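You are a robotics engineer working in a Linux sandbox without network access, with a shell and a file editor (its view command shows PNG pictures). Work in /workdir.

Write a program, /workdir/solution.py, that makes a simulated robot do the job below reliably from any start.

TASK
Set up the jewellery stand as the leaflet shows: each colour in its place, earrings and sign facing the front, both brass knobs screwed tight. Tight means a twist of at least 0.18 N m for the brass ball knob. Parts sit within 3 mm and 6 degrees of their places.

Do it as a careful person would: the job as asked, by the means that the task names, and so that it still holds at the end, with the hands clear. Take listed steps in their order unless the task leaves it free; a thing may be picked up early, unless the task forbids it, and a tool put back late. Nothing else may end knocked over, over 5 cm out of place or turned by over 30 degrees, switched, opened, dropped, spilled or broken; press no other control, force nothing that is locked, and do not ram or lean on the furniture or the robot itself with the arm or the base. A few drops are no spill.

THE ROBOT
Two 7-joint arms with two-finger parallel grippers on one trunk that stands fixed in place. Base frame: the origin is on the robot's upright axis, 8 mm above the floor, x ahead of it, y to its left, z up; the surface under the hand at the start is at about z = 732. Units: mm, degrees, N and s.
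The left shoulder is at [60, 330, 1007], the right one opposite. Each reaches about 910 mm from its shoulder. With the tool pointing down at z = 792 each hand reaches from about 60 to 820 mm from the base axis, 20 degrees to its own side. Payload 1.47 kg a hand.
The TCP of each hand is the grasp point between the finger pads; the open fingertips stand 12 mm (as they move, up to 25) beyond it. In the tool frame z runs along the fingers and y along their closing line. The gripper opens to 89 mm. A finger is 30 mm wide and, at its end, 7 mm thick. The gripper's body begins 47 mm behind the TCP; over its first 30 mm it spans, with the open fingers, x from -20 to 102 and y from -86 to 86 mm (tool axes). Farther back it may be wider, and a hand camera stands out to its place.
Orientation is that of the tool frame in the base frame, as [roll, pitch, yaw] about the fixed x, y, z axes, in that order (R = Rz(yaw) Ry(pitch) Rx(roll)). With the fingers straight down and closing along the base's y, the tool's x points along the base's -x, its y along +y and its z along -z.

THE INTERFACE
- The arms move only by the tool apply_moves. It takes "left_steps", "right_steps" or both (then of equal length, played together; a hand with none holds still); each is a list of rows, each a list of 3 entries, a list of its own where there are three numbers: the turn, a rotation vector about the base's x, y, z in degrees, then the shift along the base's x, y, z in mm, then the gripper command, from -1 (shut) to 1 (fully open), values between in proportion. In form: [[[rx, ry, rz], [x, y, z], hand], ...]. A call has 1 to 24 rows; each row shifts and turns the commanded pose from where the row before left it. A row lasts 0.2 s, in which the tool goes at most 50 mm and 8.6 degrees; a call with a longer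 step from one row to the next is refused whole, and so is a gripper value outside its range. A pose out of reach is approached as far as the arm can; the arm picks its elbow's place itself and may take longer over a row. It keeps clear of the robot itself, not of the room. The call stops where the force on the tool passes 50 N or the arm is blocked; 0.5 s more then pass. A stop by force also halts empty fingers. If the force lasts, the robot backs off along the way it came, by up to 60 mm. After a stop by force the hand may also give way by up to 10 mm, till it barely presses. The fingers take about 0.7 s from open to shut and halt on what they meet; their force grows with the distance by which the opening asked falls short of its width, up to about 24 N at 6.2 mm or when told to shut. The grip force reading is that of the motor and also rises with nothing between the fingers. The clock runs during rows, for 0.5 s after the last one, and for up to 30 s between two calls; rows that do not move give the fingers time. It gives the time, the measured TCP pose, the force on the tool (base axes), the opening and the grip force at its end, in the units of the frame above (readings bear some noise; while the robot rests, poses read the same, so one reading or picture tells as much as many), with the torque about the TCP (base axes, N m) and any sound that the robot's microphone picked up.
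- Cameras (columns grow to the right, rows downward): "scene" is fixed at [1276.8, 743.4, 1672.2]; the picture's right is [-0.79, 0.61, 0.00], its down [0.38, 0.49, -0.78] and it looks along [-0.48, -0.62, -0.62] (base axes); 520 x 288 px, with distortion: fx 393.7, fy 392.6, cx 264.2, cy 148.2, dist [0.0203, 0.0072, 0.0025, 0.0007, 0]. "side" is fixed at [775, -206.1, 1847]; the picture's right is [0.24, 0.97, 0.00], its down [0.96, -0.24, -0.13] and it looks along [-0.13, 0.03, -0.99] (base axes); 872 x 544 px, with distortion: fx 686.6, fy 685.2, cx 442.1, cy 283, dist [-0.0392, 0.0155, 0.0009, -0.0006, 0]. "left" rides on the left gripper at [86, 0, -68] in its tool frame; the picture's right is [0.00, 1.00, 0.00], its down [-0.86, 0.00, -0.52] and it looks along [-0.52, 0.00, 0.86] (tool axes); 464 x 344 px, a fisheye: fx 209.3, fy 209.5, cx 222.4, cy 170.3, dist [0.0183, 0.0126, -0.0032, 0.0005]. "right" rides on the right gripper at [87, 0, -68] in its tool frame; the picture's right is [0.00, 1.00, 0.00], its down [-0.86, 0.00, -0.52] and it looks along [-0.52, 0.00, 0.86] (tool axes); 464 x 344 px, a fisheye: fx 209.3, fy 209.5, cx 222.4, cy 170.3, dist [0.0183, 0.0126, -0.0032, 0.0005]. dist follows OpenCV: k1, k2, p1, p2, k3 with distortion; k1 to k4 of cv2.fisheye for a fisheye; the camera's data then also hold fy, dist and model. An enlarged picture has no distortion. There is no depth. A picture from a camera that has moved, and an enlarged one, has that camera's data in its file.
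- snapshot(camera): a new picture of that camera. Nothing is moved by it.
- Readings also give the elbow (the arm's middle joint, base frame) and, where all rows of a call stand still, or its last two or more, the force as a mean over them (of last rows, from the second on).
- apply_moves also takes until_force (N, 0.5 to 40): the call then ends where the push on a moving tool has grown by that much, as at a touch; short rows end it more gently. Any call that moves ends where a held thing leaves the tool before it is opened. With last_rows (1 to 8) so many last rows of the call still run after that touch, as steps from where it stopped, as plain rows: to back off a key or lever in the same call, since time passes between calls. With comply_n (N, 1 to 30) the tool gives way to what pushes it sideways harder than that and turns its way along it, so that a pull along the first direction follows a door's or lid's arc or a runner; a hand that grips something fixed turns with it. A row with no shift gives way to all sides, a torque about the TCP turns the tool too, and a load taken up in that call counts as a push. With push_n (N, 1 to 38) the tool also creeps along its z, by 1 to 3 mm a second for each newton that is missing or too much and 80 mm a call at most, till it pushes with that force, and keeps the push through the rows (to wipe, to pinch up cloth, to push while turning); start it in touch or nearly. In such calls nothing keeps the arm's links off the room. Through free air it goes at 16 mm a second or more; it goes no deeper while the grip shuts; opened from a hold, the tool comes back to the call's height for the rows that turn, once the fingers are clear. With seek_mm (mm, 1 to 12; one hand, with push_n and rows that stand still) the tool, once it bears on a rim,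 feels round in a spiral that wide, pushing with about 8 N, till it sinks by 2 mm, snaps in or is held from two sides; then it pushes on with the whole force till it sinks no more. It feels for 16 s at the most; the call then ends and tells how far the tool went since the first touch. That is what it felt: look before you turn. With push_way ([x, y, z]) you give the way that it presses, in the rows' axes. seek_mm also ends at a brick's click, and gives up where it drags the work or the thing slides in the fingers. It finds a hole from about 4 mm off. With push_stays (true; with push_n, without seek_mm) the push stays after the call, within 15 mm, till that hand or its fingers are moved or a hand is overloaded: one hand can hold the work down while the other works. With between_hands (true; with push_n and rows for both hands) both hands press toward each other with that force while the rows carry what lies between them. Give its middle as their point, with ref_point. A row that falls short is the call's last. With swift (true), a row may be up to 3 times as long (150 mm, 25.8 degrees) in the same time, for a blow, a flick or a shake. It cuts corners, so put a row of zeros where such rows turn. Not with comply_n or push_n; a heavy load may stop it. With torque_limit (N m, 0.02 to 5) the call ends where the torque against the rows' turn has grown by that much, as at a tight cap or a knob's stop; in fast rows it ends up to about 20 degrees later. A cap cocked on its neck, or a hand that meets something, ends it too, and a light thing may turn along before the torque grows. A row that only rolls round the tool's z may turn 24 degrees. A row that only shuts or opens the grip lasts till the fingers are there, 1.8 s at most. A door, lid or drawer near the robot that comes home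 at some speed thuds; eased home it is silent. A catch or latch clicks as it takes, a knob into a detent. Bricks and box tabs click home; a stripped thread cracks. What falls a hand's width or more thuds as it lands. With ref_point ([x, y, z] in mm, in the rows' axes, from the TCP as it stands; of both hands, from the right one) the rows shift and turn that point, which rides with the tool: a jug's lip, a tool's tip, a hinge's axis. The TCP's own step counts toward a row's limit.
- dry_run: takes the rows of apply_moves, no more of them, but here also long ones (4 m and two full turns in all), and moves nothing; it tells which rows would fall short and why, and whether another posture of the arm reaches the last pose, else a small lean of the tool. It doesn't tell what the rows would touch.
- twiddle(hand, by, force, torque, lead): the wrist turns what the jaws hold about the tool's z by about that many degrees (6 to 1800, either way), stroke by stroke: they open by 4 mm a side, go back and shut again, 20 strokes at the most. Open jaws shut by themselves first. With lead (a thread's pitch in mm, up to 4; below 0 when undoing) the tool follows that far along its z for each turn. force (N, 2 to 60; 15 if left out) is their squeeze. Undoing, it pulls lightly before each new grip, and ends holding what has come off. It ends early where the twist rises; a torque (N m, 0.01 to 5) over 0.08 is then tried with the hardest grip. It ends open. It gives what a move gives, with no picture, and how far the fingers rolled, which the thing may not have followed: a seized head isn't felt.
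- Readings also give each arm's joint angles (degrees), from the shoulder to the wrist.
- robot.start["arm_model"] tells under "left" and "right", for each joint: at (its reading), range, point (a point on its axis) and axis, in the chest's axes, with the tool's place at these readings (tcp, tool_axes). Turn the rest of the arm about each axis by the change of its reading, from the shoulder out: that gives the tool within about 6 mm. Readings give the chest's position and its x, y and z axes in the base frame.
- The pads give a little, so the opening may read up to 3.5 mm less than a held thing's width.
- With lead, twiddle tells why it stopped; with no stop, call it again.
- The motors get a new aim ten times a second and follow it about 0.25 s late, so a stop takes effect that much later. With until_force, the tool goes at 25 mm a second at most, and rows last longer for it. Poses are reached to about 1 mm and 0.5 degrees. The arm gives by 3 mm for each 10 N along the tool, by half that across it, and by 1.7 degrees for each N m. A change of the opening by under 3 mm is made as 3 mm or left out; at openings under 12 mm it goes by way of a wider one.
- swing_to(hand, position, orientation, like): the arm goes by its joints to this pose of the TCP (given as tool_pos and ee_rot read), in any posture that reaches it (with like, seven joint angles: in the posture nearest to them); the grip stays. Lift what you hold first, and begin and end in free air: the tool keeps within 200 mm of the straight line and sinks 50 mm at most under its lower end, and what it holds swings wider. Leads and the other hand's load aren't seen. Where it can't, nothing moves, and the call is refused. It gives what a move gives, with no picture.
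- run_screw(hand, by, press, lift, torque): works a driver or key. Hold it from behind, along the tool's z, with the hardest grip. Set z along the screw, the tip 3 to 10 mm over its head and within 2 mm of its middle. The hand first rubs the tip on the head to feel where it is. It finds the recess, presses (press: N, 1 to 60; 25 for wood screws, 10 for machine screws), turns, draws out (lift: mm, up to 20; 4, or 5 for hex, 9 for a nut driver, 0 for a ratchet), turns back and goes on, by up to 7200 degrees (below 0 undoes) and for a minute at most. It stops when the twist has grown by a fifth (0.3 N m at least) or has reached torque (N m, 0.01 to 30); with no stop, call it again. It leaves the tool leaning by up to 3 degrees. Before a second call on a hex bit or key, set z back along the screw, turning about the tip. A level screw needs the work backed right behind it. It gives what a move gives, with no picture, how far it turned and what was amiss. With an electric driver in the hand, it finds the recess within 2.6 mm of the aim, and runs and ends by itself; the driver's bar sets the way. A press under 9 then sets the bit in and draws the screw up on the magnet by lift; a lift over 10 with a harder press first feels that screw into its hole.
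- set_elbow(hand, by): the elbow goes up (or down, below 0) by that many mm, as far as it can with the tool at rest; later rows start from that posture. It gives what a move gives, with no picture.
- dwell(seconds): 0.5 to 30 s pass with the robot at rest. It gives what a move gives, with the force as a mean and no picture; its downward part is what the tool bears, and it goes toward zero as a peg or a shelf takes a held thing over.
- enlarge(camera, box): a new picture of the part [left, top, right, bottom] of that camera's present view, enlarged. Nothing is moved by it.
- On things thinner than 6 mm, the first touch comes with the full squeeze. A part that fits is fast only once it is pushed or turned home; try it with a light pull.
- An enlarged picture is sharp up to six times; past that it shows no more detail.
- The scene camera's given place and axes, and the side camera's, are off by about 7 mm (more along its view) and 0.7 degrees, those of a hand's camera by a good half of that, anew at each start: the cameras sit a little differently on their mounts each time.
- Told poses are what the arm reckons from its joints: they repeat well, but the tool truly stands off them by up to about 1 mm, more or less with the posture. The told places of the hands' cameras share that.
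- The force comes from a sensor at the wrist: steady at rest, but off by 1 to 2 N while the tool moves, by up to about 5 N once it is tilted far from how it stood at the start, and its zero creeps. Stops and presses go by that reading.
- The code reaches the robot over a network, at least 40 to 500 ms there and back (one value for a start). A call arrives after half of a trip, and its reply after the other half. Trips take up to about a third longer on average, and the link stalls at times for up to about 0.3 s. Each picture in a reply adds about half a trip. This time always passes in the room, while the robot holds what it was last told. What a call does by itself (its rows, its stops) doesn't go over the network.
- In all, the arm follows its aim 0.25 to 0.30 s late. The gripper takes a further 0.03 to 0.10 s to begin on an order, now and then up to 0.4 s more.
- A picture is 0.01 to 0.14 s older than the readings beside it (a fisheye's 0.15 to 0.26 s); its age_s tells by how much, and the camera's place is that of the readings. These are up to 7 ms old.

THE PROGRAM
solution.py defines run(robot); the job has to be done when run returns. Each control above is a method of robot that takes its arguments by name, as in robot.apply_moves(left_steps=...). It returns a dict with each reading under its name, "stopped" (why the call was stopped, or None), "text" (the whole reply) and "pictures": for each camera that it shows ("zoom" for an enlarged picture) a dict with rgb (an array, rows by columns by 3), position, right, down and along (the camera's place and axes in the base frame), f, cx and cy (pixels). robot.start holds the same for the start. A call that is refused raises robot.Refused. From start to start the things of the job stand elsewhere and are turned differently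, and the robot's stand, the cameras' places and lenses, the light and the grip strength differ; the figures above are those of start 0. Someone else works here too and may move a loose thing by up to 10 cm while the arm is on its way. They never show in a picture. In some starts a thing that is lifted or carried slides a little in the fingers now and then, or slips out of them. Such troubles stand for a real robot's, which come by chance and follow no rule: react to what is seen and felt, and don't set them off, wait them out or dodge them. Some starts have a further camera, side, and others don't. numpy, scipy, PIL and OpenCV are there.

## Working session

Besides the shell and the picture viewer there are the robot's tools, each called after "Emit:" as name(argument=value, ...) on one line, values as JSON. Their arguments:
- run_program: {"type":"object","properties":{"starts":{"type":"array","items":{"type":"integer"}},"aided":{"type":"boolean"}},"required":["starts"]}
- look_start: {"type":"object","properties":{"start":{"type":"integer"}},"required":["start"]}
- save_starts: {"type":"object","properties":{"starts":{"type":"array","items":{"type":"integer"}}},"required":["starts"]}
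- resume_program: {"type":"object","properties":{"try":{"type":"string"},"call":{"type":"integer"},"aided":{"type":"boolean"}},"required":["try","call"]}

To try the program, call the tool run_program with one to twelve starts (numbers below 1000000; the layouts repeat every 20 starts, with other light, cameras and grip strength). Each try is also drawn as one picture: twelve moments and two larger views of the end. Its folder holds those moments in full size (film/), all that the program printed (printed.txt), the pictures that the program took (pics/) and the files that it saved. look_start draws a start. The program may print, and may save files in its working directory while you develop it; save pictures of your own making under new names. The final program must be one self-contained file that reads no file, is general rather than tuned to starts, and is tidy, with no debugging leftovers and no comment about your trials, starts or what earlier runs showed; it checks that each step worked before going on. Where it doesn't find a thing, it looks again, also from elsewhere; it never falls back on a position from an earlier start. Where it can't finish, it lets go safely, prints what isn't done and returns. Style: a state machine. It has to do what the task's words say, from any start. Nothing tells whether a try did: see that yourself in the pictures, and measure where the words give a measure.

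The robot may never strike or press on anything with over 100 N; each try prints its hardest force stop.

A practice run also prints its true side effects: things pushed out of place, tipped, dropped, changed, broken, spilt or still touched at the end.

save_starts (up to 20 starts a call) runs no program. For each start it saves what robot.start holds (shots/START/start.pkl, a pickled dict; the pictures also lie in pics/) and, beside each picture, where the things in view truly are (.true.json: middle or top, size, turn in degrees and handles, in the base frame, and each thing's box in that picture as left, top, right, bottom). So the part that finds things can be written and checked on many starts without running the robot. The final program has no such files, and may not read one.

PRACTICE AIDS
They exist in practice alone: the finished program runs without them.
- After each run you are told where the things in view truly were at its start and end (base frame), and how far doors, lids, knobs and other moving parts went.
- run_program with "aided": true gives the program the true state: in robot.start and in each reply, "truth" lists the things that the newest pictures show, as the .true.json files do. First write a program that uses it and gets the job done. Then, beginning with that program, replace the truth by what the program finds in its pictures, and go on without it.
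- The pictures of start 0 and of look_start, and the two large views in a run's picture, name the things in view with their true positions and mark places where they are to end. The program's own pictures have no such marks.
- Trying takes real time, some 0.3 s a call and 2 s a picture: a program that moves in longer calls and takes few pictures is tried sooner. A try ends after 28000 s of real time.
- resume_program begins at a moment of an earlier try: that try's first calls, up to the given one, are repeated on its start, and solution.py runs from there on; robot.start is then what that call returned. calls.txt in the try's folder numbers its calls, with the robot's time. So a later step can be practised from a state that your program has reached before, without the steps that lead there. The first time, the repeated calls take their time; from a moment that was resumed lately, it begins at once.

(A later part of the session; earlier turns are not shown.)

```bash
cd /workdir && cat src/60_job.py
```

```text
# ---------------------------------------------------------------------------
# The job, as a state machine
# ---------------------------------------------------------------------------

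SIGHTING = 25.0
MOST_SETBACKS, MOST_MISSES, MOST_NUDGES = 15, 4, 10
KNOB_OPENING = KNOB_WIDTH + 12
TIGHT, FIRM = 0.21, 0.26  # N m: the least twist that counts, and the twist to aim at


@dataclass(eq=False)
class Step:
    """Filling one place on the stand or, if there are solids to keep off, moving a part out of their way."""

    kind: str
    index: int = 0
    part: Thing = None
    keep_off: list = field(default_factory=list)
    tight: bool = False
    done: bool = False
    plans: int = 0
    setbacks: int = 0
    nudges: int = 0
    lean: float = 0.0
    balance: float = 0.3  # Where the top of a card or the sign is thought to be when it stands on its edge.

    def takes(self, part):
        return part.kind == self.kind and (self.kind not in LEAFLET_COLOURS
                                           or part.colour == LEAFLET_COLOURS[self.kind][self.index])

    def __str__(self):
        return f"clearing away the {self.part}" if self.keep_off else f"{self.kind} {self.index + 1}"


def sits_at(part, place):
    """Whether a part is straight and fully down in a place, which then holds it within the tolerance."""
    off, period = inverse(place) @ part.pose, SYMMETRY[part.kind]
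    twist = abs((heading(off[:3, 0]) + period / 2) % period - period / 2) if period else 0
    miss = apply(off, part.shape.middle) - part.shape.middle
    return norm(miss[:2]) < 5 and abs(miss[2]) < 2.8 and max(tilt_of(off), twist) < 4.5


def lean_in(part, slot):
    """The angle by which a card or the sign leans forward in its slot."""
    top = apply(inverse(slot) @ part.pose, 2 * part.shape.middle * Z)
    return float(np.clip(np.degrees(top[0] / (top[2] - 5)), -SLOT_PLAY, SLOT_PLAY))


class Job:
    """Each state is a method that returns the next state, or raises a Setback."""

    def __init__(self, robot):
        link, self.scene = Link(robot), Scene()
        self.hands = left, right = [Hand(link, self.scene, side) for side in ("left", "right")]
        left.other, right.other = right, left
        self.lookout = Lookout(self.scene, self.hands)
        self.steps = [Step(kind, index) for kind, places in PLACES.items() for index in range(len(places))]
        self.step, self.hand, self.move, self.target = self.steps[0], right, None, None
        self.snags, self.failed = collections.Counter(), collections.defaultdict(list)
        self.stroke, self.turned, self.last_twist, self.misses = [], 0.0, 0.0, 0
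        self.surveyed = self.inspected = self.nudged = False

    def run(self, state=State.SURVEY):
        while state:
            try:
                state = getattr(self, "on_" + state.name.lower())()
            except Setback as setback:
                print(f"{self.step}: {setback}")
                self.step.setbacks += 1
                state = State.RECOVER if self.step.setbacks < MOST_SETBACKS else State.FINISH

    @property
    def part(self):
        return self.step.part

    def place(self, step):
        return self.scene.places(step.kind)[step.index]

    def planner(self):
        return Planner(self.scene, self.hands, self.part, self.failed[self.part])

    def entry(self, reach):
        """How far above a station the part begins to engage with it."""
        return FITS[self.part.kind][1] if reach.station.seat else 0

    def tool_for_pick(self):
        return self.part.pose @ self.move.pick.variant @ self.move.grasp.pose

    def tool_over(self, pose, height):
        return shift(z=height) @ pose @ self.move.put.variant @ inverse(self.hand.grip)

    def height_left(self):
        """How far the held part is above its target."""
        return (self.hand.tool - self.tool_over(self.target, 0))[2, 3]

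    def blame_grasp(self, complaint):
        self.failed[self.part].append(copy.copy(self.move))
        return Setback(complaint)

    def clear_away(self, parts, solids):
        self.steps[:0] = [Step(part.kind, part=part, keep_off=solids) for part in parts]
        return State.CHOOSE

    def judge(self, otherwise):
        """The state that follows from where the part has just been seen."""
        step, part, place = self.step, self.part, self.place(self.step)
        if step.keep_off:
            step.done = all(gap_between((part.shape, part.pose), solid, 45) >= 45 if solid[0] is SHAPES["plinth"]
                            else gap_between((part.shape, part.pose), solid, 12) >= 12 for solid in step.keep_off)
        elif step.kind == "knob":
            miss = apply(inverse(place), part.pose[:3, 3])
            threaded = norm(miss[:2]) < 5 and abs(miss[2]) < 7
            if threaded and not step.tight:
                return State.MOUNT
            step.done = step.tight = threaded
        elif step.kind in SLOTTED:
            step.lean = lean = lean_in(part, place)
            step.done = sits_at(part, place @ turn(lean * Y, 5 * Z))
            if step.done and self.inspected and abs(lean) > np.interp(step.nudges, [0, MOST_NUDGES], [2.2, SLOT_PLAY]):
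                step.done = False
                return State.NUDGE
        elif step.kind in ("post", "bridge") and any(other.tight for other in self.steps):
            step.done = self.scene.is_built_in(part)
        else:
            step.done = sits_at(part, place)
        return State.CHOOSE if step.done else otherwise

    def on_survey(self):
        scene, kinds = self.scene, list(PLACES)
        for hand in self.hands:
            if scene.plinth.pose is not None:
                hand.park()
            hand.unfold()
        self.lookout.survey()
        self.surveyed = True
        if self.part:
            return State.CHOOSE
        self.steps.sort(key=lambda s: (kinds.index(s.kind), -norm(self.place(s)[:3, 3] - scene.tray_of(s.kind).middle)))
        return self.clear_away(scene.overshadowed(), [(scene.plinth.shape, scene.plinth.pose)])

    def on_choose(self):
        """Take the next step. Among steps of one kind, parts that have given trouble come last."""
        waiting = [step for step in self.steps if not step.done]
        if not self.surveyed or not waiting:
            return State.INSPECT if self.surveyed else State.SURVEY
        waiting.sort(key=lambda step: self.inspected and step.kind not in SLOTTED)
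        placed = [step.part for step in self.steps if step.done and not step.keep_off]
        pairs = [(step, part) for step in waiting for part in self.scene.parts
                 if step.kind == waiting[0].kind and step.takes(part) and part not in placed]

        def rank(pair):
            step, part = pair
            there = part.pose is not None and norm((part.pose - self.place(step))[:3, 3]) < 8
            return (not there, self.snags[part], waiting.index(step), part is not step.part,
                    999 if part.pose is None else tilt_of(part.pose))

        self.step, self.step.part = (waiting[0], waiting[0].part) if waiting[0].keep_off else min(pairs, key=rank)
        return State.LOCATE

    def on_locate(self):
        part = self.part
        if not self.surveyed:
            return State.SURVEY
        self.scene.settle()
        least = PLAIN if part.doubtful else PASSABLE
        if not (part.pose is not None and self.lookout.locate(part, part.pose, least) or self.lookout.search(part)):
            self.snags[part] += 1
            raise Setback(f"the {part} is nowhere to be seen")
        return self.judge(State.PLAN)

    def on_plan(self):
        step, part, planner = self.step, self.part, self.planner()
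        step.plans += 1
        if step.plans % 5 == 0:
            raise Setback(f"the {part} is taking many moves")
        if step.keep_off:
            self.move = planner.carry_aside(step.keep_off)
            step.done = not self.move
            return State.APPROACH if self.move else State.CHOOSE
        way = way_into(part.kind, self.place(step))
        if not self.scene.in_the_way(part, way):
            self.move = planner.first_carry(self.place(step))
            if not self.move and (self.snags[part] or planner.stray_plate or len(PLACES[part.kind]) == 1):
                self.move = planner.drag(self.place(step))
            if not self.move:
                self.snags[part] += 1
                raise Setback(f"no grip takes the {part} to its place for now")
            if self.move.manner is State.GRASP:
                return State.APPROACH
            way = way_along(part.pose, self.move.put.station.pose)
        blockers = self.scene.in_the_way(part, way)
        return self.clear_away(blockers, [(part.shape, pose) for pose in way]) if blockers else State.APPROACH

    def on_approach(self):
        self.hand = hand = self.move.hand
        part = self.part
        hand.hover(self.tool_for_pick(), self.move.pick.opening)
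        score, pose = self.scene.refind(part, hand.zoom(part.middle, part.shape.radius + 15))
        if score < FAINT:
            raise self.blame_grasp(f"the {part} is no longer where it was")
        part.pose, self.inspected = pose, False
        return self.move.manner

    def on_pull(self):
        self.hand.descend(self.tool_for_pick())
        return self.draw_near(functools.partial(self.hand.move, until_force=8))

    def on_drag(self):
        self.hand.lower_to(shift(z=2) @ self.tool_for_pick())
        self.hand.press(2, 5)
        return self.draw_near(functools.partial(self.hand.slide, force=5))

    def draw_near(self, along):
        hand, end = self.hand, self.move.put.station.pose
        tool = end @ self.move.put.variant @ self.move.grasp.pose
        along(straight(hand.aim, shift(z=(hand.aim - tool)[2, 3]) @ tool, 3))
        hand.rise(HOVER)
        self.part.pose = end
        return State.LOCATE

    def on_grasp(self):
        hand, own_weight = self.hand, self.hand.weight
        if hand.lower_to(self.tool_for_pick()) > 2:
            raise self.blame_grasp("the fingers have met something on their way down")
        if self.part.kind in SLOTTED and self.scene.gap_below(finger_shape(hand.opening), self.tool_for_pick()) < 6.5:
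            hand.open(self.move.grasp.width + 5)  # So thin a plate is caught only by fingertips that touch the ground.
            hand.press(1, 2)
        self.part.pose = self.part.pose @ self.move.pick.variant
        if not hand.pinch(self.part, self.move.grasp.width):
            raise self.blame_grasp(f"the fingers have not shut on the {self.part}")
        if not hand.lift(min(HOVER, self.entry(self.move.pick) + 22), own_weight):
            raise self.blame_grasp(f"the {self.part} does not come up freely")
        self.misses = 0
        return State.CARRY

    def on_carry(self):
        hand, tool = self.hand, self.tool_over(self.move.put.station.pose, 0)
        edge_on = self.part.kind == "sign" and hand.width < 10  # Right over its dark slot, it could not be made out.
        sightings = [shift(z=self.entry(self.move.put) + SIGHTING) @ tool @ shift(y=aside)
                     for aside in ((10, -10, 0) if edge_on else (0,))]
        if not (any(map(hand.try_travel, sightings)) and hand.clear_elbow(tool)):
            raise self.blame_grasp(f"there is no clear way for the {self.part}")
        return State.ALIGN

    def on_align(self):
        """Measure the held part and its target in the same pictures."""
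        scene, hand, part, move, station = self.scene, self.hand, self.part, self.move, self.move.put.station
        mouth = apply(station.pose, self.entry(move.put) * Z)
        pictures = [hand.zoom((part.middle + mouth) / 2, part.shape.radius + SIGHTING), hand.snapshot()]
        if hand.regrip(pictures[0]) and self.misses < MOST_MISSES:
            self.misses += 1
            move.put = self.planner().put_down(hand, station) or move.put
            return State.CARRY
        board, change = scene.board_under(station.pose), None
        if board:
            change = scene.anchor(board, pictures, part)
        if change is not None:
            station.pose = change @ station.pose
        elif board is scene.plinth:
            self.surveyed = False
            raise Setback("the plinth is no longer where it was")
        on_stand = station.seat and board is scene.plinth
        self.target = scene.true_place(part.kind, station.pose, pictures) if on_stand else station.pose
        return State.SEAT if station.seat else State.SET_DOWN

    def on_seat(self):
        """Press the part home, rubbing it over the rim if it does not sink at once."""
        hand, kind, entry = self.hand, self.part.kind, self.entry(self.move.put)
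        above, home = self.tool_over(self.target, entry + 2.5), FITS[kind][2]
        hand.go(straight(hand.aim, above, 7) + [above])
        weight = hand.weight
        hand.press(entry + 2.5, 6)
        if hand.weight > weight - 3.5:
            hand.press(3, 6)
        if self.height_left() > home:
            hand.slide([shift(*point) @ hand.aim for point in (*circle(1.5, 0, 10), 0 * Z)], 3)
            hand.press(self.height_left(), 6)
        self.misses += 1
        if -7 < self.height_left() <= home or (kind in SLOTTED and self.misses >= MOST_MISSES):
            return State.RELEASE
        hand.rise(9)
        if kind == "knob" and hand.weight > weight + 0.6:  # The post comes along, so the thread has taken.
            hand.press(9, 6)
            return State.RELEASE
        hand.rise(entry + 5 + max(0, 18 - self.height_left()))
        if self.misses >= MOST_MISSES:
            raise self.blame_grasp(f"the {self.part} does not go into its place")
        return State.CARRY

    def on_set_down(self):
        self.hand.lower_to(self.tool_over(self.target, -0.5))
        return State.RELEASE

    def on_release(self):
        self.hand.open(self.move.put.opening)
        self.hand.rise(HOVER)
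        variant = self.move.put.variant
        self.part.pose = self.target @ variant if tilt_of(variant) < 1 else self.target
        return State.VERIFY if self.move.put.station.goal else State.LOCATE

    def on_verify(self):
        scene, part = self.scene, self.part
        score, pose = scene.find_in(part, [self.hand.zoom(part.middle, part.shape.radius + 15)], part.pose)
        if score < LIKELY or part.doubtful:
            return State.LOCATE
        part.pose = pose
        return self.judge(State.LOCATE)

    def on_nudge(self):
        """Straighten a plate: tip it back, which brings its foot to the slot's front, and ease its top forward."""
        step, side = self.step, np.sign(lean_in(self.part, self.place(self.step)))
        step.nudges, self.nudged = step.nudges + 1, True
        if side > 0:
            self.poke(1, -4.8)
        step.balance = self.poke(-1, np.clip(step.balance - side * (step.nudges > 1), -2.5, 2.5))
        self.part.pose = self.place(step)
        return State.VERIFY

    def poke(self, side, aim):
        """Push a plate's top from the front (1) or from behind (-1) to an aim. Returns where it has been pushed to."""
        self.hand, touch = hand, _ = self.planner().poke(self.place(self.step), side)

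        def tool_at(x):
            return self.place(self.step) @ shift(x) @ touch.pose

        hand.hover(tool_at(side * RUN_UP), touch.width)
        self.scene.anchor(self.scene.plinth, [hand.zoom(self.part.middle, 70), hand.snapshot()])
        hand.descend(tool_at(side * RUN_UP))
        hand.move(straight(hand.aim, tool_at(aim), 1) + [tool_at(aim)], until_force=3)
        reached = (hand.tool - tool_at(0))[:3, 3] @ self.place(self.step)[:3, 0]
        hand.go(straight(hand.aim, tool_at(aim + 5 * side), 1.5))
        hand.rise(HOVER)
        return reached

    def on_mount(self):
        """Bring open fingers round a knob that sits on its thread."""
        self.scene.settle()
        self.target = self.place(self.step)
        self.target[:2, 3] = (self.target[:2, 3] + self.part.pose[:2, 3]) / 2
        self.hand, self.stroke = self.planner().stroke(shift(z=1.5) @ self.target)
        self.turned = self.last_twist = 0.0
        self.hand.hover(self.stroke[0], KNOB_OPENING)
        self.hand.descend(self.stroke[0])
        return State.SCREW

    def on_screw(self):
        """Turn the knob by one stroke, and come back with open fingers."""
        hand, axis_point = self.hand, self.target[:3, 3]
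        if self.turned > 1.7 * THREAD_TURNS * 360:
            raise Setback("the knob turns without getting tight")
        slack = hand.twist(axis_point)
        if not hand.shut(KNOB_WIDTH):
            raise Setback("the fingers have not shut on the knob")
        resists = hand.move(self.stroke, torque_limit=0.15) or hand.twist(axis_point) > slack + 0.1
        self.unwind()
        return State.TIGHTEN if resists else State.SCREW

    def unwind(self):
        hand, stroke = self.hand, self.stroke
        here = np.argmin([norm(turn_between(tool, hand.tool)) for tool in stroke])
        self.turned += 10 + here * norm(turn_between(*stroke[:2]))
        hand.open(KNOB_OPENING)
        hand.go(straight(hand.aim, stroke[here]) + stroke[here::-1])

    def on_tighten(self):
        """Turn the knob on in small steps, until the wrist feels a firm twist, or a tight one in two grips running."""
        hand, axis_point = self.hand, self.target[:3, 3]
        slack, most = hand.twist(axis_point), 0.0
        hand.shut(KNOB_WIDTH)
        for yaw in np.arange(2.5, min(33, 7.5 * len(self.stroke) - 7), 2.5):
            hand.go([turn(-yaw * Z, axis_point) @ self.stroke[0]] * 2)
            most = max(most, hand.twist(axis_point) - slack)
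            if most >= FIRM:
                break
        self.unwind()
        earlier, self.last_twist = self.last_twist, most
        if most < FIRM and min(most, earlier) < TIGHT:
            return State.SCREW if most < TIGHT else State.TIGHTEN
        print(f"{self.step}: tightened with {most:.2f} N m")
        self.step.tight, self.part.pose = True, self.target
        hand.rise(HOVER)
        return State.VERIFY

    def on_inspect(self):
        """Look the stand over. Go back to the plates, which any jolt may tip, and to all that is not plainly home."""
        scene = self.scene
        if self.inspected and not self.nudged:
            return State.FINISH
        self.inspected, self.nudged = True, False
        pictures = self.lookout.views(scene.plinth.middle + 40 * Z, 170)
        scene.anchor(scene.plinth, pictures)
        for step in (step for step in self.steps if not step.keep_off and step.kind != "post"):
            part = step.part
            score = scene.find_in(part, pictures, self.place(step))[0]
            step.done = score > FAINT and sits_at(part, self.place(step)) and step.kind not in SLOTTED
        return State.CHOOSE

    def on_recover(self):
        """Take a held part back to where it came from, or else set it down where it is; then get clear."""
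        hand, move, step = self.hand, self.move, self.step
        if step.setbacks % 4 == 0:  # Things may not be where they are thought to be.
            self.surveyed, step.done = False, bool(step.keep_off)
        if hand.held and move.pick:
            move.put, move.pick, self.misses = move.pick, None, 0
            return State.CARRY
        for hand in self.hands:
            hand.withdraw()
        return State.CHOOSE

    def on_finish(self):
        for hand in self.hands:
            try:
                hand.withdraw()
                hand.park()
            except Setback as setback:
                print(f"Getting clear: {setback}")
        waiting = [str(step) for step in self.steps if not step.done and not step.keep_off]
        waiting += [f"straightening {step}" for step in self.steps if step.done and abs(step.lean) > SLOT_PLAY - 1]
        print("Not done: " + ", ".join(waiting) if waiting else "The stand is set up.")


def run(robot):
    Job(robot).run()
```

```bash
cd /workdir && cat src/50_plan.py && grep -n "FITS" -A8 src/20_kit.py | head -40
```

```text
# ---------------------------------------------------------------------------
# Planning: which hand takes a part how, and where it is set down on the way
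# ---------------------------------------------------------------------------

State = enum.Enum("State", "SURVEY CHOOSE LOCATE PLAN APPROACH PULL DRAG GRASP CARRY ALIGN SEAT SET_DOWN RELEASE "
                           "VERIFY NUDGE MOUNT SCREW TIGHTEN INSPECT RECOVER FINISH")

LEAST_ROOM = 0.9
HOVER = 45.0
RUN_UP = 9.0  # How far beside its slot a finger comes down to push a leaning plate.

# How parts are pinched: the part's tilt as in RESTS, the height of the pinched spot along its z, the
# closing axis, the width, how far the fingers reach down past that spot, and a cost.
PINCHES = {
    "post": [(0, 74, Y, 14, 14, 0), (90, 58, Y, 14, 5.5, 1)],
    "bridge": [(0, 7, X, 42, 5.6, 0)],
    "knob": [(0, 8.5, Y, KNOB_WIDTH, 6, 0), (0, 22, Y, 16, 4.5, 3), (100, 6.3, Y, KNOB_WIDTH, 8, 1)],
    "cone": [(0, 16, Y, 25, 5.5, 0), (0, 32, Y, 14, 6, 5), (106, 14.5, Y, 25, 9, 1)],
    "ring": [(0, 5.5, Y, 23, 4.2, 0), (50, 4, Y, 23, 5, 1), (90, 4, Y, 23, 6, 1)],
    "card": [(0, 58, X, 2.4, 8, 0), (0, 61, X, 2.4, 5, 0.5),
             (-90, 48, Y, 50, 0.9, 12), (-90, 16, Y, 50, 0.9, 12), (-90, 32, X, 64, 0.9, 12),
             (90, 46, Y, 50, 3, 12), (90, 18, Y, 50, 3, 12), (90, 32, X, 64, 3, 12)],
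    "pad": [(0, 12, Y, 39.6, 5.5, 0), (90, 8, Y, 39.6, 4, 1), (180, 6, Y, 39.6, 6, 1)],
    "sign": [(0, 42, Y, 58, 12, 0), (0, 44, X, 3, 10, 12),
             (-90, 40, Y, 58, 1.2, 12), (-90, 12, Y, 58, 1.2, 12), (-90, 26, X, 52, 1.2, 12),
             (90, 40, Y, 58, 1.2, 12), (90, 12, Y, 58, 1.2, 12), (90, 26, X, 52, 1.2, 12)],
}
# How far from the middle of the pads the pinched spot may be.
ASIDES = {"bridge": (8, 16), "card": (8, 16), "pad": (9, 17, 24), "sign": (9, 18)}

# The tilts from which a part falls onto its base when it is let go.
RIGHTING = {"cone": (18, 28, 36), "knob": (15, 30), "ring": (15, 30, 45), "pad": (20, 40, 55)}


@dataclass(eq=False)
class Grasp:
    pose: np.ndarray
    width: float
    cost: float = 0.0
    plain: bool = False
    axial: bool = False


@dataclass(eq=False)
class Station:
    """A place for a part: the pose in which it comes to rest, and those in which it may be taken or let go."""

    pose: np.ndarray
    variants: list
    seat: bool = False
    goal: bool = False


@dataclass
class Reach:
    """A way to reach a station: which of its variants, as seen from its pose, and how far the fingers open."""

    cost: float
    station: Station
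    variant: np.ndarray
    opening: float


@dataclass
class Move:
    """A hand's move with a part, which it grasps and carries, pulls from behind, or drags by its top."""

    hand: Hand
    grasp: Grasp
    pick: Reach
    put: Reach
    manner: State = State.GRASP
    doubt: float = 0.0

    @property
    def cost(self):
        return self.grasp.cost + self.pick.cost + self.put.cost + self.doubt

    def resembles(self, other):
        """In how many respects two moves of one hand are alike: in their grasp, and in where they end."""
        alike = (norm(turn_between(self.grasp.pose, other.grasp.pose)) < 8,
                 norm((self.put.station.pose - other.put.station.pose)[:3, 3]) < 100)
        return sum(alike) * (self.hand is other.hand)


@functools.lru_cache(maxsize=None)
def grasps(kind):
    """The poses of the tool in a part's frame: at several leans, with the part at the pads' middle or sides."""
    result = []
    for tilt, height, across, width, below, cost in PINCHES[kind]:
        leans = both_ways(range(7, 62 if tilt and kind in SLOTTED else 50, 6 if kind in (*SLOTTED, "pad") else 10))
        sides, tip = (0, 180) if tilt or SYMMETRY[kind] >= 180 else (0,), finger_tip(width)
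        pad = np.array(list(itertools.product(np.arange(-14.5, 15), [width / 2 - 0.6], tip - np.arange(0.5, 38))))
        for side, lean, aside in itertools.product(sides, leans, both_ways(ASIDES.get(kind, (5, 9.5)))):
            sine, cosine = np.sin(np.radians(lean)), np.cos(np.radians(lean))
            depth = (below - 12.7 * abs(sine) - aside * sine - 3 * (1 - cosine)) / cosine
            tool = pointing_down([0, 0, 0], heading(across) - 90 + side, lean) @ shift(-aside, 0, depth - tip)
            tool = shift(z=height) @ turn(-tilt * Y) @ tool
            if SYMMETRY[kind]:
                area = (SHAPES[kind].distance(apply(tool, pad)) < 0).sum()
                firm = area > (24 if below > 3 else 2)
                frailty = 50 / max(area, 1) + 1.2 * abs(aside) / SHAPES[kind].radius
            else:
                firm = depth > (2.5 if tilt else 0.8)
                frailty = 0.06 * abs(aside) + 1.5 * max(0, 1 - depth * cosine / below)
            if firm and SHAPES[kind].distance(apply(tool, [CAMERA_PLACE]))[0] > 35:
                result.append(Grasp(tool, width, cost + frailty, not cost, not (lean or aside)))
    return result


@functools.lru_cache(maxsize=None)
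def touches(kind, side):
    """The poses of the tool in a plate's frame in which a fingertip touches its top, at the front (1) or back (-1)."""
    (face, _, top), result = SHAPES[kind].corners[0].max(0), []
    for opening, azimuth, lean in itertools.product((20, 40), range(0, 360, 15), both_ways(range(4, 50, 4))):
        tool, corners = pointing_down([0, 0, 0], azimuth, lean), hand_shape(opening).corners[0]
        finger = np.linspace(corners[:, None], corners[None], 60).reshape(-1, 3)
        heights = apply(tool, finger)[:, 2]
        tip = finger[heights < heights.min() + 5]
        tips = [apply(tool, tip * [1, sign, 1]) * [side, 1, 1] for sign in (1, -1)]
        inner, outer = sorted(tips, key=lambda points: points[0, 0])
        for points in [inner] + [outer] * int(outer[:, 0].min() - inner[:, 0].max() > RUN_UP + 5):
            front = points[points[:, 0] < points[:, 0].min() + 0.1].mean(0)
            result += [Grasp(shift(side * (face - front[0]), y - front[1], top - heights.min() - 5) @ tool, opening,
                             (points is inner) + 2 * bool(azimuth % 90) + abs(y) / 20) for y in both_ways((10, 17, 21))]
    return tuple(result)


class Planner:
    """Finds the next move of a part. It shuns moves like those that have failed before."""

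    def __init__(self, scene, hands, part, failed=()):
        self.scene, self.hands, self.part, self.kind, self.failed = scene, hands, part, part.kind, failed
        self.source = self.station(part.pose, step=6, seat=scene.seat_of(part.kind, part.pose) is not None)
        self.fallen_plate = self.kind in SLOTTED and bool(tilt_of(part.pose) > 45)
        self.stray_plate = self.fallen_plate and (self.source.seat or self.off_tray(self.source) > 0)
        self.loose_card = self.kind == "card" and self.source.seat and not self.fallen_plate
        if self.loose_card:  # Closing fingers can take the lean out of it.
            lean = np.degrees(np.arcsin(part.pose[2, 0]))
            self.source.variants = [(turn(by * Y, 5 * Z), abs(lean - by) / 3) for by in (lean, lean / 2, 0)]
        self.candidates = functools.lru_cache(maxsize=None)(self.within_reach)
        self.reach = functools.lru_cache(maxsize=None)(self.best_reach)

    def station(self, pose, cost=0.0, step=15, **flags):
        yaws = range(0, 360, SYMMETRY[self.kind] or step)
        if self.kind == "bridge":  # It is too long to be swung round in front of the leaflet.
            yaws = [180 * (pose[:3, 0] @ self.part.pose[:3, 0] < 0)]
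        return Station(pose, [(turn(yaw * Z), cost) for yaw in yaws], **flags)

    def off_tray(self, station):
        """How far a station lies beyond the edge of the part's tray."""
        tray = self.scene.tray_of(self.kind)
        middle = apply(inverse(tray.pose) @ station.pose, self.part.shape.middle)
        return float(norm(np.maximum(np.abs(middle) - tray.shape.half_size, 0)[:2]))

    def righting(self, pose):
        """A station at which the part may also be let go tilted, to fall onto its base."""
        station, base = self.station(pose), self.part.shape.corners[0]
        for yaw, tilt, spin in itertools.product(range(0, 360, SYMMETRY[self.kind] or 30), RIGHTING[self.kind],
                                                 range(0, 360, SYMMETRY[self.kind] or 360)):
            tilted = turn(yaw * Z) @ turn(tilt * Y, base[:, 2].min() / 2 * Z) @ turn(spin * Z)
            lift = base[:, 2].min() - apply(tilted, base if self.kind == "cone" else self.part.shape.cloud)[:, 2].min()
            station.variants += [(shift(z=lift + fall) @ tilted, (tilt / 25) ** 2 + fall / 3) for fall in (1, 4, 8)]
        return station

    def free_seats(self):
        """Stations at the empty seats in the part's tray and on the stand."""
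        scene, kind, stations = self.scene, self.kind, []
        sockets = np.array([seat[:2, 3] for seat in scene.tray_seats("post")])
        for seat in scene.seats(kind):
            in_tray = scene.board_under(seat) is not scene.plinth
            usable = in_tray or (scene.borne(kind, seat) and kind not in ("bridge", "knob"))
            if usable and not scene.in_the_way(self.part, way_into(kind, seat)):
                wide = kind == "cone" and norm(sockets - seat[:2, 3]).min() < 1
                cost = in_tray * (4 if kind == "card" else 1)
                stations.append(self.righting(seat) if wide else self.station(seat, cost, seat=True))
                if self.fallen_plate:
                    stations.append(self.station(seat @ turn(180 * Z), cost, seat=True))
        return stations

    def clear_spots(self):
        """Poses on the table, the trays and the plinth with level, bare ground all round."""
        scene, radius = self.scene, self.part.shape.radius + 3
        marks = np.vstack([apply(board.pose, np.r_[board.shape.points, board.shape.skin]) for board in scene.boards])
        for x, y in itertools.product((-200, -160, -120, -72, -28, 18, 60), range(-560, 561, 40)):
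            point = apply(scene.row, [x, y, 0])
            point[2] = scene.ground(point[None])[0]
            above = point + np.outer([10, 50, 90], Z)
            if norm((marks - point)[:, :2]).min() > radius and all(
                    thing.shape.distance(apply(inverse(thing.pose), above)).min() > radius + 18
                    for thing in scene.known(self.part, *scene.boards)):
                yield shift(*point) @ turn(heading(scene.row[:3, 0]) * Z)

    def nearest_first(self, stations, *ends):
        points = np.array([end.pose[:3, 3] for end in (self.source, *ends)])
        return sorted(stations, key=lambda station: sum(norm(station.pose[:3, 3] - points) ** 1.2))

    def standing_spots(self):
        """Stations on bare ground. For the bridge there is room only on its tray, or next to it."""
        if self.kind == "bridge":
            poses = (self.laid_level(self.scene.tray_of("bridge").pose @ shift(x, y, TRAY_TOP) @ turn(yaw * Z))
                     for x in range(-150, 0, 20) for y in (-25, 0, 25) for yaw in both_ways((10, 20)))
            return [self.station(pose) for pose in poses
                    if pose is not None and self.scene.room(self.part.shape, shift(z=9) @ pose, self.part) > 6]
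        lying = tilt_of(self.source.pose) > 15 and self.kind in RIGHTING
        return [self.righting(pose) if lying else self.station(pose) for pose in self.clear_spots()]

    def lying_spots(self):
        """Stations at which the part lies on its side, pointing in various directions."""
        shape, spots = self.part.shape, self.nearest_first(map(self.station, self.clear_spots()))
        face_up = self.fallen_plate and self.source.pose[2, 0] > 0
        lying = centred(shape, turn(RESTS[self.kind][0 if face_up else 1][0] * Y), np.zeros(3))
        lying = shift(z=-apply(lying, shape.cloud)[:, 2].min()) @ lying
        spots = [spot for spot in spots if not self.off_tray(spot)][::2] * self.fallen_plate + spots[:40:5]
        return [self.station(spot.pose @ turn(yaw * Z) @ lying) for spot in spots for yaw in range(0, 360, 45)]

    def within_reach(self, station, hand, usable=None):
        """For each grasp: the variants of a station that the arm can reach, with their costs, the cheapest first."""
        usable = usable or [grasp for grasp in grasps(self.kind)
                            if not (station.goal and self.kind == "knob" and grasp.width < KNOB_WIDTH)]
        variants, extras = map(np.array, zip(*station.variants))
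        tools = station.pose @ variants[None] @ np.array([grasp.pose for grasp in usable])[:, None]
        leans = np.degrees(np.arccos(np.clip(-tools[..., 2, 2], -1, 1)))
        stretches = norm(tools[..., :3, 3] - 247 * tools[..., :3, 2] - hand.arm.shoulder)
        which = np.argwhere((leans < 62) & (stretches < LONGEST_STRETCH + 80) & (np.abs(tools[..., 2, 1]) < 0.55))
        result = {}
        if len(which):
            tools, leans = tools[tuple(which.T)], leans[tuple(which.T)]
            postures, strains = hand.arm.postures(tools, self.fallen_plate)
            gaps = self.scene.room_for_balls(*hand.arm.balls(postures), self.part) - 26 * (strains == AWKWARD)
            costs = strains + (leans / 30) ** 2 + extras[which[:, 1]] + np.interp(gaps, [6, 12, 25], [12, 2.2, 0])
            if self.kind in (*SLOTTED, "pad", "bridge"):  # A low camera sees these, or their places, poorly.
                costs += 4 * np.maximum(-tools[:, 2, 0], 0)
            costs[gaps < 6] = np.inf
            for index in np.argsort(costs)[:np.isfinite(costs).sum()]:
                result.setdefault(usable[which[index, 0]], []).append((costs[index], variants[which[index, 1]]))
        return result

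    def best_reach(self, station, hand, grasp, usable=None):
        """The cheapest way to reach a station with a grasp that leaves room for the hand, or None."""
        best, scene = None, self.scene if self.loose_card and station is self.source else self.scene.without(self.part)
        for cost, variant in self.candidates(station, hand, usable).get(grasp, []):
            if best and best.cost <= cost:
                break
            tool = station.pose @ variant @ grasp.pose
            for margin in (6, 10, 16):
                opening = max(13, round(grasp.width + margin))
                if self.scene.room(hand_shape(opening), tool, self.part, most=2) < LEAST_ROOM:
                    break
                gap = min(scene.room(hand_shape(opening), shift(z=z) @ tool, most=7) for z in (4, 25, HOVER))
                if gap < LEAST_ROOM or hand.arm.postures(shift(z=HOVER) @ tool, self.fallen_plate)[1][0] == np.inf:
                    continue
                total = cost + (16 - margin) / 10 + 4 * (1 - gap / 7) ** 2
                if not best or total < best.cost:
                    best = Reach(total, station, variant, opening)
        return best

    def carry(self, source, target):
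        """The cheapest single carry from one station to another, or None."""
        best, least = None, np.inf
        for hand in self.hands:
            picks = self.candidates(source, hand, None)
            puts = self.candidates(target, hand, None) if picks else {}
            bounds = [(g.cost + picks[g][0][0] + puts[g][0][0], g) for g in picks if g in puts]
            for bound, grasp in sorted(bounds, key=lambda entry: entry[0]):
                if least <= bound:
                    break
                pick = self.reach(source, hand, grasp)
                put = pick and self.reach(target, hand, grasp)
                if put:
                    move = Move(hand, grasp, pick, put)
                    move.doubt = 2 * sum(map(move.resembles, self.failed))
                    if move.cost < least:
                        best, least = move, move.cost
        return best

    def can_be_taken(self):
        return any(self.reach(self.source, hand, grasp)
                   for hand in self.hands for grasp in self.candidates(self.source, hand, None))

    def cost_onward(self, station, onward):
        """What it costs to go on from a station by way of one of some (cost, station) pairs; infinite if it cannot."""
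        rest = self.station(station.pose)
        moves = ((self.carry(rest, later), cost) for cost, later in onward)
        return min(itertools.islice((move.cost + cost for move, cost in moves if move), 2), default=np.inf)

    def first_carry(self, place):
        """The first carry of the shortest way to the part's place, or None."""
        source, goal, lying = self.source, self.station(place, seat=True, goal=True), tilt_of(self.source.pose) > 45
        if not self.can_be_taken():
            return None
        direct = self.carry(source, goal)
        bother = 1 if self.kind == "post" else 6  # The cost of setting the part down on its way.
        if direct and direct.cost < bother + 4:
            return direct
        ways, onward = [(direct.cost - bother, direct)] if direct else [], []
        waypoints = [station for station in self.free_seats() if not np.allclose(station.pose, place)]
        waypoints += self.standing_spots() if self.kind in (*STANDING, "bridge") else []
        waypoints = [station for station in self.nearest_first(waypoints, goal)
                     if norm((station.pose - source.pose)[:3, 3]) > 10 or tilt_of(source.pose) > 15
                     or self.kind in SLOTTED and station.pose[:3, 0] @ source.pose[:3, 0] < 0]
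        for station in waypoints * (1 + self.fallen_plate):  # Stood up, a plate may have to go from slot to slot.
            cost = self.cost_onward(station, [(0, goal)] + onward * self.fallen_plate)
            if cost < np.inf:
                onward.append((cost + 6, station))
                ways += [(first.cost + cost, first) for first in [self.carry(source, station)] if first]
            if len(ways) >= 5 or (len(onward) >= 12 and lying and not self.fallen_plate):
                break
        if min((cost for cost, _ in ways), default=np.inf) > 20 + 25 * self.fallen_plate:
            for station in waypoints + (self.lying_spots() if lying else []):
                first = self.carry(source, station)
                cost = self.cost_onward(station, onward if self.fallen_plate else onward[:6]) if first else np.inf
                if first and self.stray_plate and self.off_tray(station) < max(1, self.off_tray(source) - 60):
                    cost = min(cost, 200 + self.off_tray(station))
                ways += [(first.cost + cost, first)] if cost < np.inf else []
                if sum(cost < 200 for cost, _ in ways) >= 12:
                    break
        return min(ways, key=lambda way: way[0])[1] if ways else None

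    def carry_aside(self, solids):
        """A carry that takes the part well away from some (shape, pose) pairs and from the plinth, or None."""
        plinth, moves = self.scene.plinth, []
        spots = self.lying_spots() * self.fallen_plate if self.kind in SLOTTED else self.standing_spots()
        for station in self.nearest_first(self.free_seats()) + self.nearest_first(spots):
            solid = self.part.shape, station.pose
            if gap_between(solid, (plinth.shape, plinth.pose), 65) >= 65 \
                    and all(gap_between(solid, other, 32) >= 32 for other in solids):
                moves += filter(None, [self.carry(self.source, station)])
            if len(moves) >= 6:
                break
        return min(moves, key=lambda move: move.cost - 3 * move.put.station.seat, default=None)

    def put_down(self, hand, station):
        """A way to a station, or else to any free one, with the part as it now sits in the hand; or None."""
        grasp = Grasp(inverse(hand.grip), hand.width)
        others = self.free_seats() + (self.standing_spots() if self.kind in STANDING else [])
        return next(filter(None, (self.best_reach(one, hand, grasp, (grasp,))
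                                  for one in [station, *self.nearest_first(others)])), None)

    def laid_level(self, pose):
        """The pose let down onto the ground, or None if the part might tip or catch on an edge there."""
        shape, steps = self.part.shape, np.linspace(-1, 1, 41)
        half = np.abs(pose[2, :3]) < 0.7
        grid = np.array(list(itertools.product(*[steps if level else [0] for level in half])))
        heights = self.scene.ground(apply(pose, shape.middle + grid * (shape.half_size + 4)))
        bearing = grid[heights == heights.max()][:, half]
        drop = apply(pose, shape.cloud)[:, 2].min() - heights.max()
        if drop < -2 or max(*bearing.min(0), *-bearing.max(0)) > -0.25:
            return None
        return shift(z=-drop) @ pose

    def can_pass(self, hand, opening, tools, *but):
        postures, strains = hand.arm.postures(tools)
        return (strains.max() < np.inf and self.scene.room_for_balls(*hand.arm.balls(postures), *but).min() > 10
                and all(self.scene.room(hand_shape(opening), tool, *but) > 0 for tool in tools))

    def contacts(self, hand, opening, outward):
        """Poses of the tool with the fingertips behind the part, and then such with the fingertips on top of it."""
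        part, fingers = self.part, hand_shape(opening)
        heights = apply(part.pose, part.shape.cloud)[:, 2]
        behind = [(0, min(8, np.ptp(heights) - 2))] * int(np.ptp(heights) > 7 and self.kind not in SLOTTED)
        twists = both_ways((25, 50, 80) if self.kind in SLOTTED else ())
        for (nearer, depth), twist in itertools.product(behind + [(0, 0), (12, 0)], twists):
            for lean in range(0, 60, 4):
                tool = pointing_down(part.middle, heading(outward) + twist, lean)
                tip = min(apply(tool, fingers.corners[0] * [1, 0, 1]), key=lambda corner: corner[2])
                tool = shift(*[*part.middle[:2], heights.max() - depth] - nearer * outward - tip) @ tool
                while depth and gap_between((fingers, tool), (part.shape, part.pose), 2) < 2:
                    tool = shift(*outward) @ tool
                if self.can_pass(hand, opening, [shift(z=HOVER) @ tool, tool], part):
                    yield tool, State.PULL if depth else State.DRAG

    def slides(self, outward):
        """Motions that slide the part to level ground, the shortest first, with their bearings, costs and end poses."""
        part, bare, flat = self.part, self.scene.without(*self.scene.parts), self.part.pose
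        pulls, bearings, yaws = range(18, 190, 12), [0], both_ways((10, 20))
        if self.kind in SLOTTED:
            pulls, bearings, yaws = (20, 35, 55, 80, 110, 150), range(0, 360, 30), both_ways((15, 30, 50))
            flat = turn(swing(flat[:3, 0], np.copysign(1, flat[2, 0]) * Z), part.middle) @ flat
            flat[2, 3] += apply(part.pose, part.shape.cloud)[:, 2].min() - apply(flat, part.shape.cloud)[:, 2].min()
        for pull, bearing, yaw in itertools.product(pulls, bearings, yaws):
            motion = shift(*apply(turn(bearing * Z), -pull * outward)) @ turn(yaw * Z, part.middle)
            end = self.laid_level(motion @ flat) if np.radians(abs(yaw)) * part.shape.radius < 0.6 * pull else None
            if end is not None and all(bare.room(part.shape, shift(z=4) @ pose) > -1
                                       for pose in straight(part.pose, motion @ part.pose, 8)):
                yield motion, bearing, (pull + abs(yaw)) / 40, end

    def drag(self, place):
        """A move that slides the part to where it can be taken, or None."""
        scene, part, drags = self.scene, self.part, []
        rolls, seated = self.kind in ("knob", "cone"), self.source.seat and self.kind != "bridge"
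        if rolls or seated or (self.fallen_plate and self.can_be_taken()):
            return None
        hand = min(self.hands, key=lambda one: norm(part.middle - one.arm.shoulder))
        outward = unit((part.middle - hand.arm.shoulder) * [1, 1, 0])
        if self.kind not in SLOTTED:
            axes = part.pose[:3, :1 if self.kind == "bridge" else 3].T * [1, 1, 0]
            outward = unit(max([*axes, *-axes], key=lambda axis: axis @ outward))
        opening = round(min(60, 0.8 * part.shape.radius))
        contacts = list(self.contacts(hand, opening, outward))
        for motion, bearing, cost, end in self.slides(outward) if contacts else ():
            blockers = scene.in_the_way(part, way_along(part.pose, end))
            short = Planner(scene.without(part, *blockers), self.hands,
                            Thing(part.kind, part.colour, shift(*6 * outward * (not bearing)) @ end))
            onward = short.carry(short.source, short.station(place) if self.kind == "bridge" else short.source)
            for tool, manner in contacts if onward else ():
                if self.can_pass(hand, opening, straight(tool, motion @ tool, 15), part, *blockers):
                    cost += len(blockers) + onward.cost / 5 + 2 * (manner is State.DRAG)
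                    pick = Reach(0, self.source, np.eye(4), opening)
                    put = Reach(cost, self.station(end), inverse(end) @ motion @ part.pose, opening)
                    drags.append(Move(hand, Grasp(inverse(part.pose) @ tool, opening), pick, put, manner))
                    break
            if len(drags) >= 10:
                break
        return min(drags, key=lambda move: move.cost, default=None)

    def poke(self, place, side):
        """The hand and the touch with which a plate at its place is best pushed from the front (1) or back (-1)."""
        station, best, least = self.station(place), None, np.inf
        options = [(touch.cost + ways[0][0], hand, touch) for hand in self.hands
                   for touch, ways in self.within_reach(station, hand, touches(self.kind, side)).items()]
        for cost, hand, touch in sorted(options, key=lambda option: option[0]):
            if least <= cost:
                break
            tools = [place @ shift(side * x, 0, z) @ touch.pose
                     for x in (RUN_UP, -3.5 - 1.5 * side) for z in (0, 20, HOVER)]
            gap = min(self.scene.room(hand_shape(touch.width), tool, self.part, most=6) for tool in tools)
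            if gap > LEAST_ROOM and cost + 6 - gap < least and (hand.arm.postures(tools[:4])[1] < np.inf).all():
                best, least = (hand, touch), cost + 6 - gap
        if not best:
            raise Setback(f"no hand has room to straighten the {self.part}")
        return best

    def stroke(self, place):
        """The hand and the run of its poses with which a knob at a place is screwed on fastest."""
        yaws, options = np.arange(0, -720, -7.5), []
        for hand, grasp in itertools.product(self.hands, [grasp for grasp in grasps(self.kind) if grasp.plain]):
            tools = [place @ turn(yaw * Z) @ grasp.pose for yaw in yaws[:48]]
            postures, strains = hand.arm.postures(tools)
            free = (strains < np.inf) & (self.scene.room_for_balls(*hand.arm.balls(postures), self.part) > 12)
            for index in np.flatnonzero(free):
                free[index] = self.scene.room(hand_shape(grasp.width + 14), tools[index], self.part, most=1) > 0
            run = []
            for index, yaw in enumerate(yaws):
                smooth = abs(postures[index % 48, 6] - postures[index % 48 - 1, 6]) < 30
                run = (run * int(smooth) + [yaw]) * int(free[index % 48])
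                options.append((len(run) * (1 + 2 * grasp.axial) - 4 * grasp.cost, hand, grasp, run))
        _, hand, grasp, run = max(options, key=lambda option: option[0])
        if len(run) < 4:
            raise Setback("no hand has room to turn the knob")
        return hand, [place @ turn(yaw * Z) @ grasp.pose for yaw in (run[::3] if grasp.axial else run)]


def way_into(kind, seat):
    """The poses through which a part comes down into a seat."""
    return [shift(z=z) @ seat for z in np.arange(0, FITS[kind][1] + 26, 12)]


def way_along(start, end):
    """The poses through which a part is dragged."""
    return straight(shift(z=(end - start)[2, 3]) @ start, end, 15)
206:FITS = {"post": ("plinth", 14, 4), "bridge": ("plinth", 21, 4), "knob": ("post", 9, 6.3), "cone": ("bridge", PEG, 3.5),
207-        "ring": ("cone", 33, 6), "card": ("plinth", 13, 6), "pad": ("plinth", 5, 2.5), "sign": ("plinth", 13, 6)}
208-TRAY_SEATS = {
209-    "post": [(POST_X, y, TRAY_POST_FLOOR) for y in TRAY_POST_YS],
210-    "bridge": [(62, 0, RAIL_TOP)],
211-    "cone": [(POST_X, y, TRAY_TOP - PEG) for y in TRAY_CONE_YS + TRAY_POST_YS],
212-    "card": [(TRAY_SLOT_X, y, TRAY_SLOT_FLOOR) for y in TRAY_SLOT_YS],
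213-    "sign": [(-12, 86, TRAY_SLOT_FLOOR)],
214-}
```

```bash
cd /workdir && cat dbg.py x.py && cat m74.py && cat m73.py
```

```text
import pickle,time,os,sys
np.set_printoptions(precision=1,suppress=True,linewidth=200)
LOG=open('log.txt','w');CALLS=[0];PICS=[];OLD={}
def log(*a): print(*a,file=LOG,flush=True)
def d(a,b): return np.r_[(b-a)[:3,3],turn_between(a,b)]
_call=Link.call
def call(self,name,**k):
    CALLS[0]+=1;r=_call(self,name,**k)
    snd=[l for l in r['text'].split('\n') if l.lower().startswith(('sound','heard','micro'))]
    if r.get('stopped') or snd: log('   call',CALLS[0],name,r.get('stopped'),snd)
    return r
Link.call=call
def keep(f):
    def g(self,*a):
        p=f(self,*a);p.n=CALLS[0];p.side=self.side;PICS.append(p);return p
    return g
Hand.zoom=keep(Hand.zoom);Hand.snapshot=keep(Hand.snapshot)
_fit=fit
def fit(pictures,shape,pose,blockers,*a,**k):
    r=_fit(pictures,shape,pose,blockers,*a,**k);who=sys._getframe(1).f_code.co_name
    if who.startswith('on_') or who in('anchor','true_place'):
        nm=[n for n,s in SHAPES.items() if s is shape][0];m=shift(*shape.middle)
        fr=_fit(pictures,shape,r,blockers,1.6,5,3,3)
        log('   fit',who,nm,d(pose@m,r@m),'sup',np.array([100*edge_support(p,shape,r,blockers)[0] for p in pictures]).round(),'free',d(r@m,fr@m))
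    return r
_find_in=Scene.find_in
def find_in(self,t,pics,seat):
    s,p=_find_in(self,t,pics,seat)
    if sys._getframe(1).f_code.co_name.startswith('on_'): log('   fit find_in',t,'%.2f'%s,None if p is None else d(seat,p))
    return s,p
Scene.find_in=find_in
ONLY=None
_survey=Job.on_survey
def on_survey(self):
    r=_survey(self)
    if ONLY: self.steps=[s for s in self.steps if s.kind in ONLY]
    return r
Job.on_survey=on_survey
_regrip=Hand.regrip
def regrip(self,p):
    old=self.grip;r=_regrip(self,p);m=shift(*self.held.shape.middle)
    log('   regrip',r,d(old@m,self.grip@m),'sup %.2f'%edge_support(p,self.held.shape,self.held.pose,self.scene.solids(self.held))[0]);return r
Hand.regrip=regrip
_press=Hand.press
def press(self,*a):
    t=self.tool;_press(self,*a);log('   press',d(t,self.tool)[:3],self.reading('force'))
Hand.press=press
def save(job,state):
    sc=job.scene;pics=[]
    for p in PICS:
        im=np.ascontiguousarray(p.shot['rgb'][:,:,::-1])
        for t in sc.known():
            _,px,_=p.outline(t.shape,t.pose,sc.solids(t))
            for u,v in np.round(px).astype(int): im[v,u]=(0,0,255) if t.colour not in('red','pink') else (255,255,0)
        cv2.imwrite('o%04d_%s.png'%(p.n,job.last),im)
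        pics.append((p.n,p.side,p.opening,p.shot))
    PICS.clear();OLD.setdefault(CALLS[0],[]).extend(pics);pics=OLD[CALLS[0]];[OLD.pop(k) for k in list(OLD) if k!=CALLS[0]];link=job.hands[0].link;keepers=link.robot,link.readings;link.robot=None;link.readings={k:v for k,v in link.readings.items() if k not in('pictures','text')}
    with open('j%04d.pkl'%CALLS[0],'wb') as f: Pk(f).dump((job,state.name if state else None,pics))
    link.robot,link.readings=keepers
class Pk(pickle.Pickler):
    def reducer_override(self,o):
        if isinstance(o,Picture): return object.__new__,(Picture,),{k:v for k,v in o.__dict__.items() if not(isinstance(v,np.ndarray) and v.nbytes>1e5) and k not in('tints','slopes')}
        return NotImplemented
    def persistent_id(self,o): return o.__name__ if isinstance(o,type) and globals().get(o.__name__) is o else None
class Un(pickle.Unpickler):
    def persistent_load(self,n): return globals()[n]
class Stop(Exception): pass
def traced(name):
    f=getattr(Job,name)
    def g(self):
        self.last=name[3:]+'_'+self.step.kind+('X' if self.step.keep_off else str(self.step.index));t0=time.process_time();old=self.part.pose if self.part else None
        if STOP(self,name[3:]): raise Stop()
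        try: r=f(self)
        except Setback as e: log(CALLS[0],self.last,'SETBACK',e);save(self,State.RECOVER);raise
        x='';h=self.hand;p=self.part
        if name=='on_survey': x=[self.scene.table,self.scene.plinth.middle]+[np.r_[d(h.camera.told,h.camera.mount),h.camera.bias] for h in self.hands]+[str(p) for p in self.scene.parts if p.pose is None]
        if name=='on_locate': x=str(p),p.middle,'tilt %.0f'%angle(p.pose[:3,2],Z),'' if old is None else d(old,p.pose)[:3]
        if name=='on_plan' and r==State.APPROACH: m=self.move;x=m.hand.side,'cost %.1f'%m.cost,m.manner.name,'goal' if m.put.station.goal else m.put.station.pose[:3,3],'lean %.0f/%.0f tilt %.0f'%(angle(self.tool_for_pick()[:3,2],-Z),angle((m.put.station.pose@m.put.variant@m.grasp.pose)[:3,2],-Z),tilt_of(m.put.station.pose@m.put.variant)),m.pick.opening,m.put.opening
        if name=='on_nudge': x=h.side,'lean %.0f'%angle(h.tool[:3,2],-Z),'from %.1f'%apply(inverse(self.place(self.step))@old,2*p.shape.middle*Z)[0],'balance %.1f'%self.step.balance,'w',h.opening
        if name=='on_mount': x=h.side,len(self.stroke),'lean %.0f'%angle(self.stroke[0][:3,2],-Z)
        if name=='on_tighten': x=r.name,self.turned
        if name in('on_grasp','on_carry'): x=h.opening,h.reading('grasp_force'),h.reading('force')
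        if name=='on_seat': x=r.name,d(self.tool_over(self.target,0),h.tool),h.reading('force')
        if name=='on_verify': x=self.step.done,apply(inverse(self.place(self.step)),p.middle)-p.shape.middle,turn_between(np.eye(4),inverse(self.place(self.step))@p.pose),'lean %.1f'%lean_in(p,self.place(self.step)),[(t['name'][:4],t['tilt']) for t in h.link.readings.get('truth',[]) if 'card' in t['name']]
        if name not in('on_choose','on_release','on_screw','on_approach','on_carry','on_align') or r==State.CARRY: log(CALLS[0],self.last,*x,'%.0fs'%(time.process_time()-t0))
        save(self,r);return r
    setattr(Job,name,g)
STOP=lambda job,name:False
RESUME=None
def AFTER(job): pass
def run(robot):
    for n in dir(Job):
        if n.startswith('on_'): traced(n)
    t0=time.time()
    if RESUME:
        job,state,_=Un(open('/workdir/runs/%s/j%04d.pkl'%RESUME,'rb')).load();state=State[state];CALLS[0]=RESUME[1]
        link=job.hands[0].link;link.robot,link.readings=robot,dict(robot.start)
    else: job,state=Job(robot),State.SURVEY
    try: job.run(state)
    except Stop: AFTER(job)
    T=job.hands[0].link.readings.get('truth')
    if T: print('tilts',' '.join('%s%d'%(t['name'].split()[-1][:2],t.get('tilt',0)) for t in T if t.get('tilt',0)>0))
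    import resource;print('real %.0f s, cpu %.0f s, %d MB'%(time.time()-t0,time.process_time(),resource.getrusage(0).ru_maxrss/1024))
STOP=lambda job,name: name=='locate' and job.step.kind=='cone' and not job.step.keep_off
_tw=Hand.twist
def twist(self,p):
    r=_tw(self,p)
    if sys._getframe(1).f_code.co_name=='on_tighten': log('      twist %.3f'%r,self.reading('force'),100*self.reading('wrist_torque'),self.opening,(self.tool[:3,3]-p))
    return r
Hand.twist=twist
from dev import *
load(globals())
for run,key in [('060_start346','seat_knob0'),('060_start337','seat_knob0'),('060_start346','seat_post')]:
    js=sorted(int(f[-8:-4]) for f in glob.glob(f'runs/{run}/j*.pkl'));pr=[]
    for l in open(f'runs/{run}/log.txt'):
        if l.startswith('   press'): pr.append(np.array(l.split('[')[1].split(']')[0].split(),float))
        elif key in l:
            n=int(l.split()[0]);job,_=jobat(globals(),run,max(j for j in js if j<n));h=job.hand
            T=[(t['centre'],t['tilt']) for t in h.link.readings['truth'] if 'post' in t['name'] and norm(np.array(t['centre'][:2])-job.target[:2,3])<20]
            print(n,l.split()[2][:5],'tg',job.target[:3,3],'ahead',np.cross(h.tool[:3,1],Z)[:2],'p1',pr[0],T, (np.array(T[0][0])-h.held.middle,round(tilt_of(h.held.pose),1)) if 'post' in key and T else '');pr=[]
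        elif not l.startswith(' '): pr=[]
from dev import *
load(globals())
for run,n in [('058_start326',721),('050_start97',65),('057_start312',189)]:
    js=sorted(int(f[-8:-4]) for f in glob.glob(f'runs/{run}/j*.pkl'))
    job,_=jobat(globals(),run,max(j for j in js if j<n));_,pics=jobat(globals(),run,n);h=job.hand;g=h.grip;m=shift(*h.held.shape.middle);print(run,h.regrip(pics[n]),d(g@m,h.grip@m))
```

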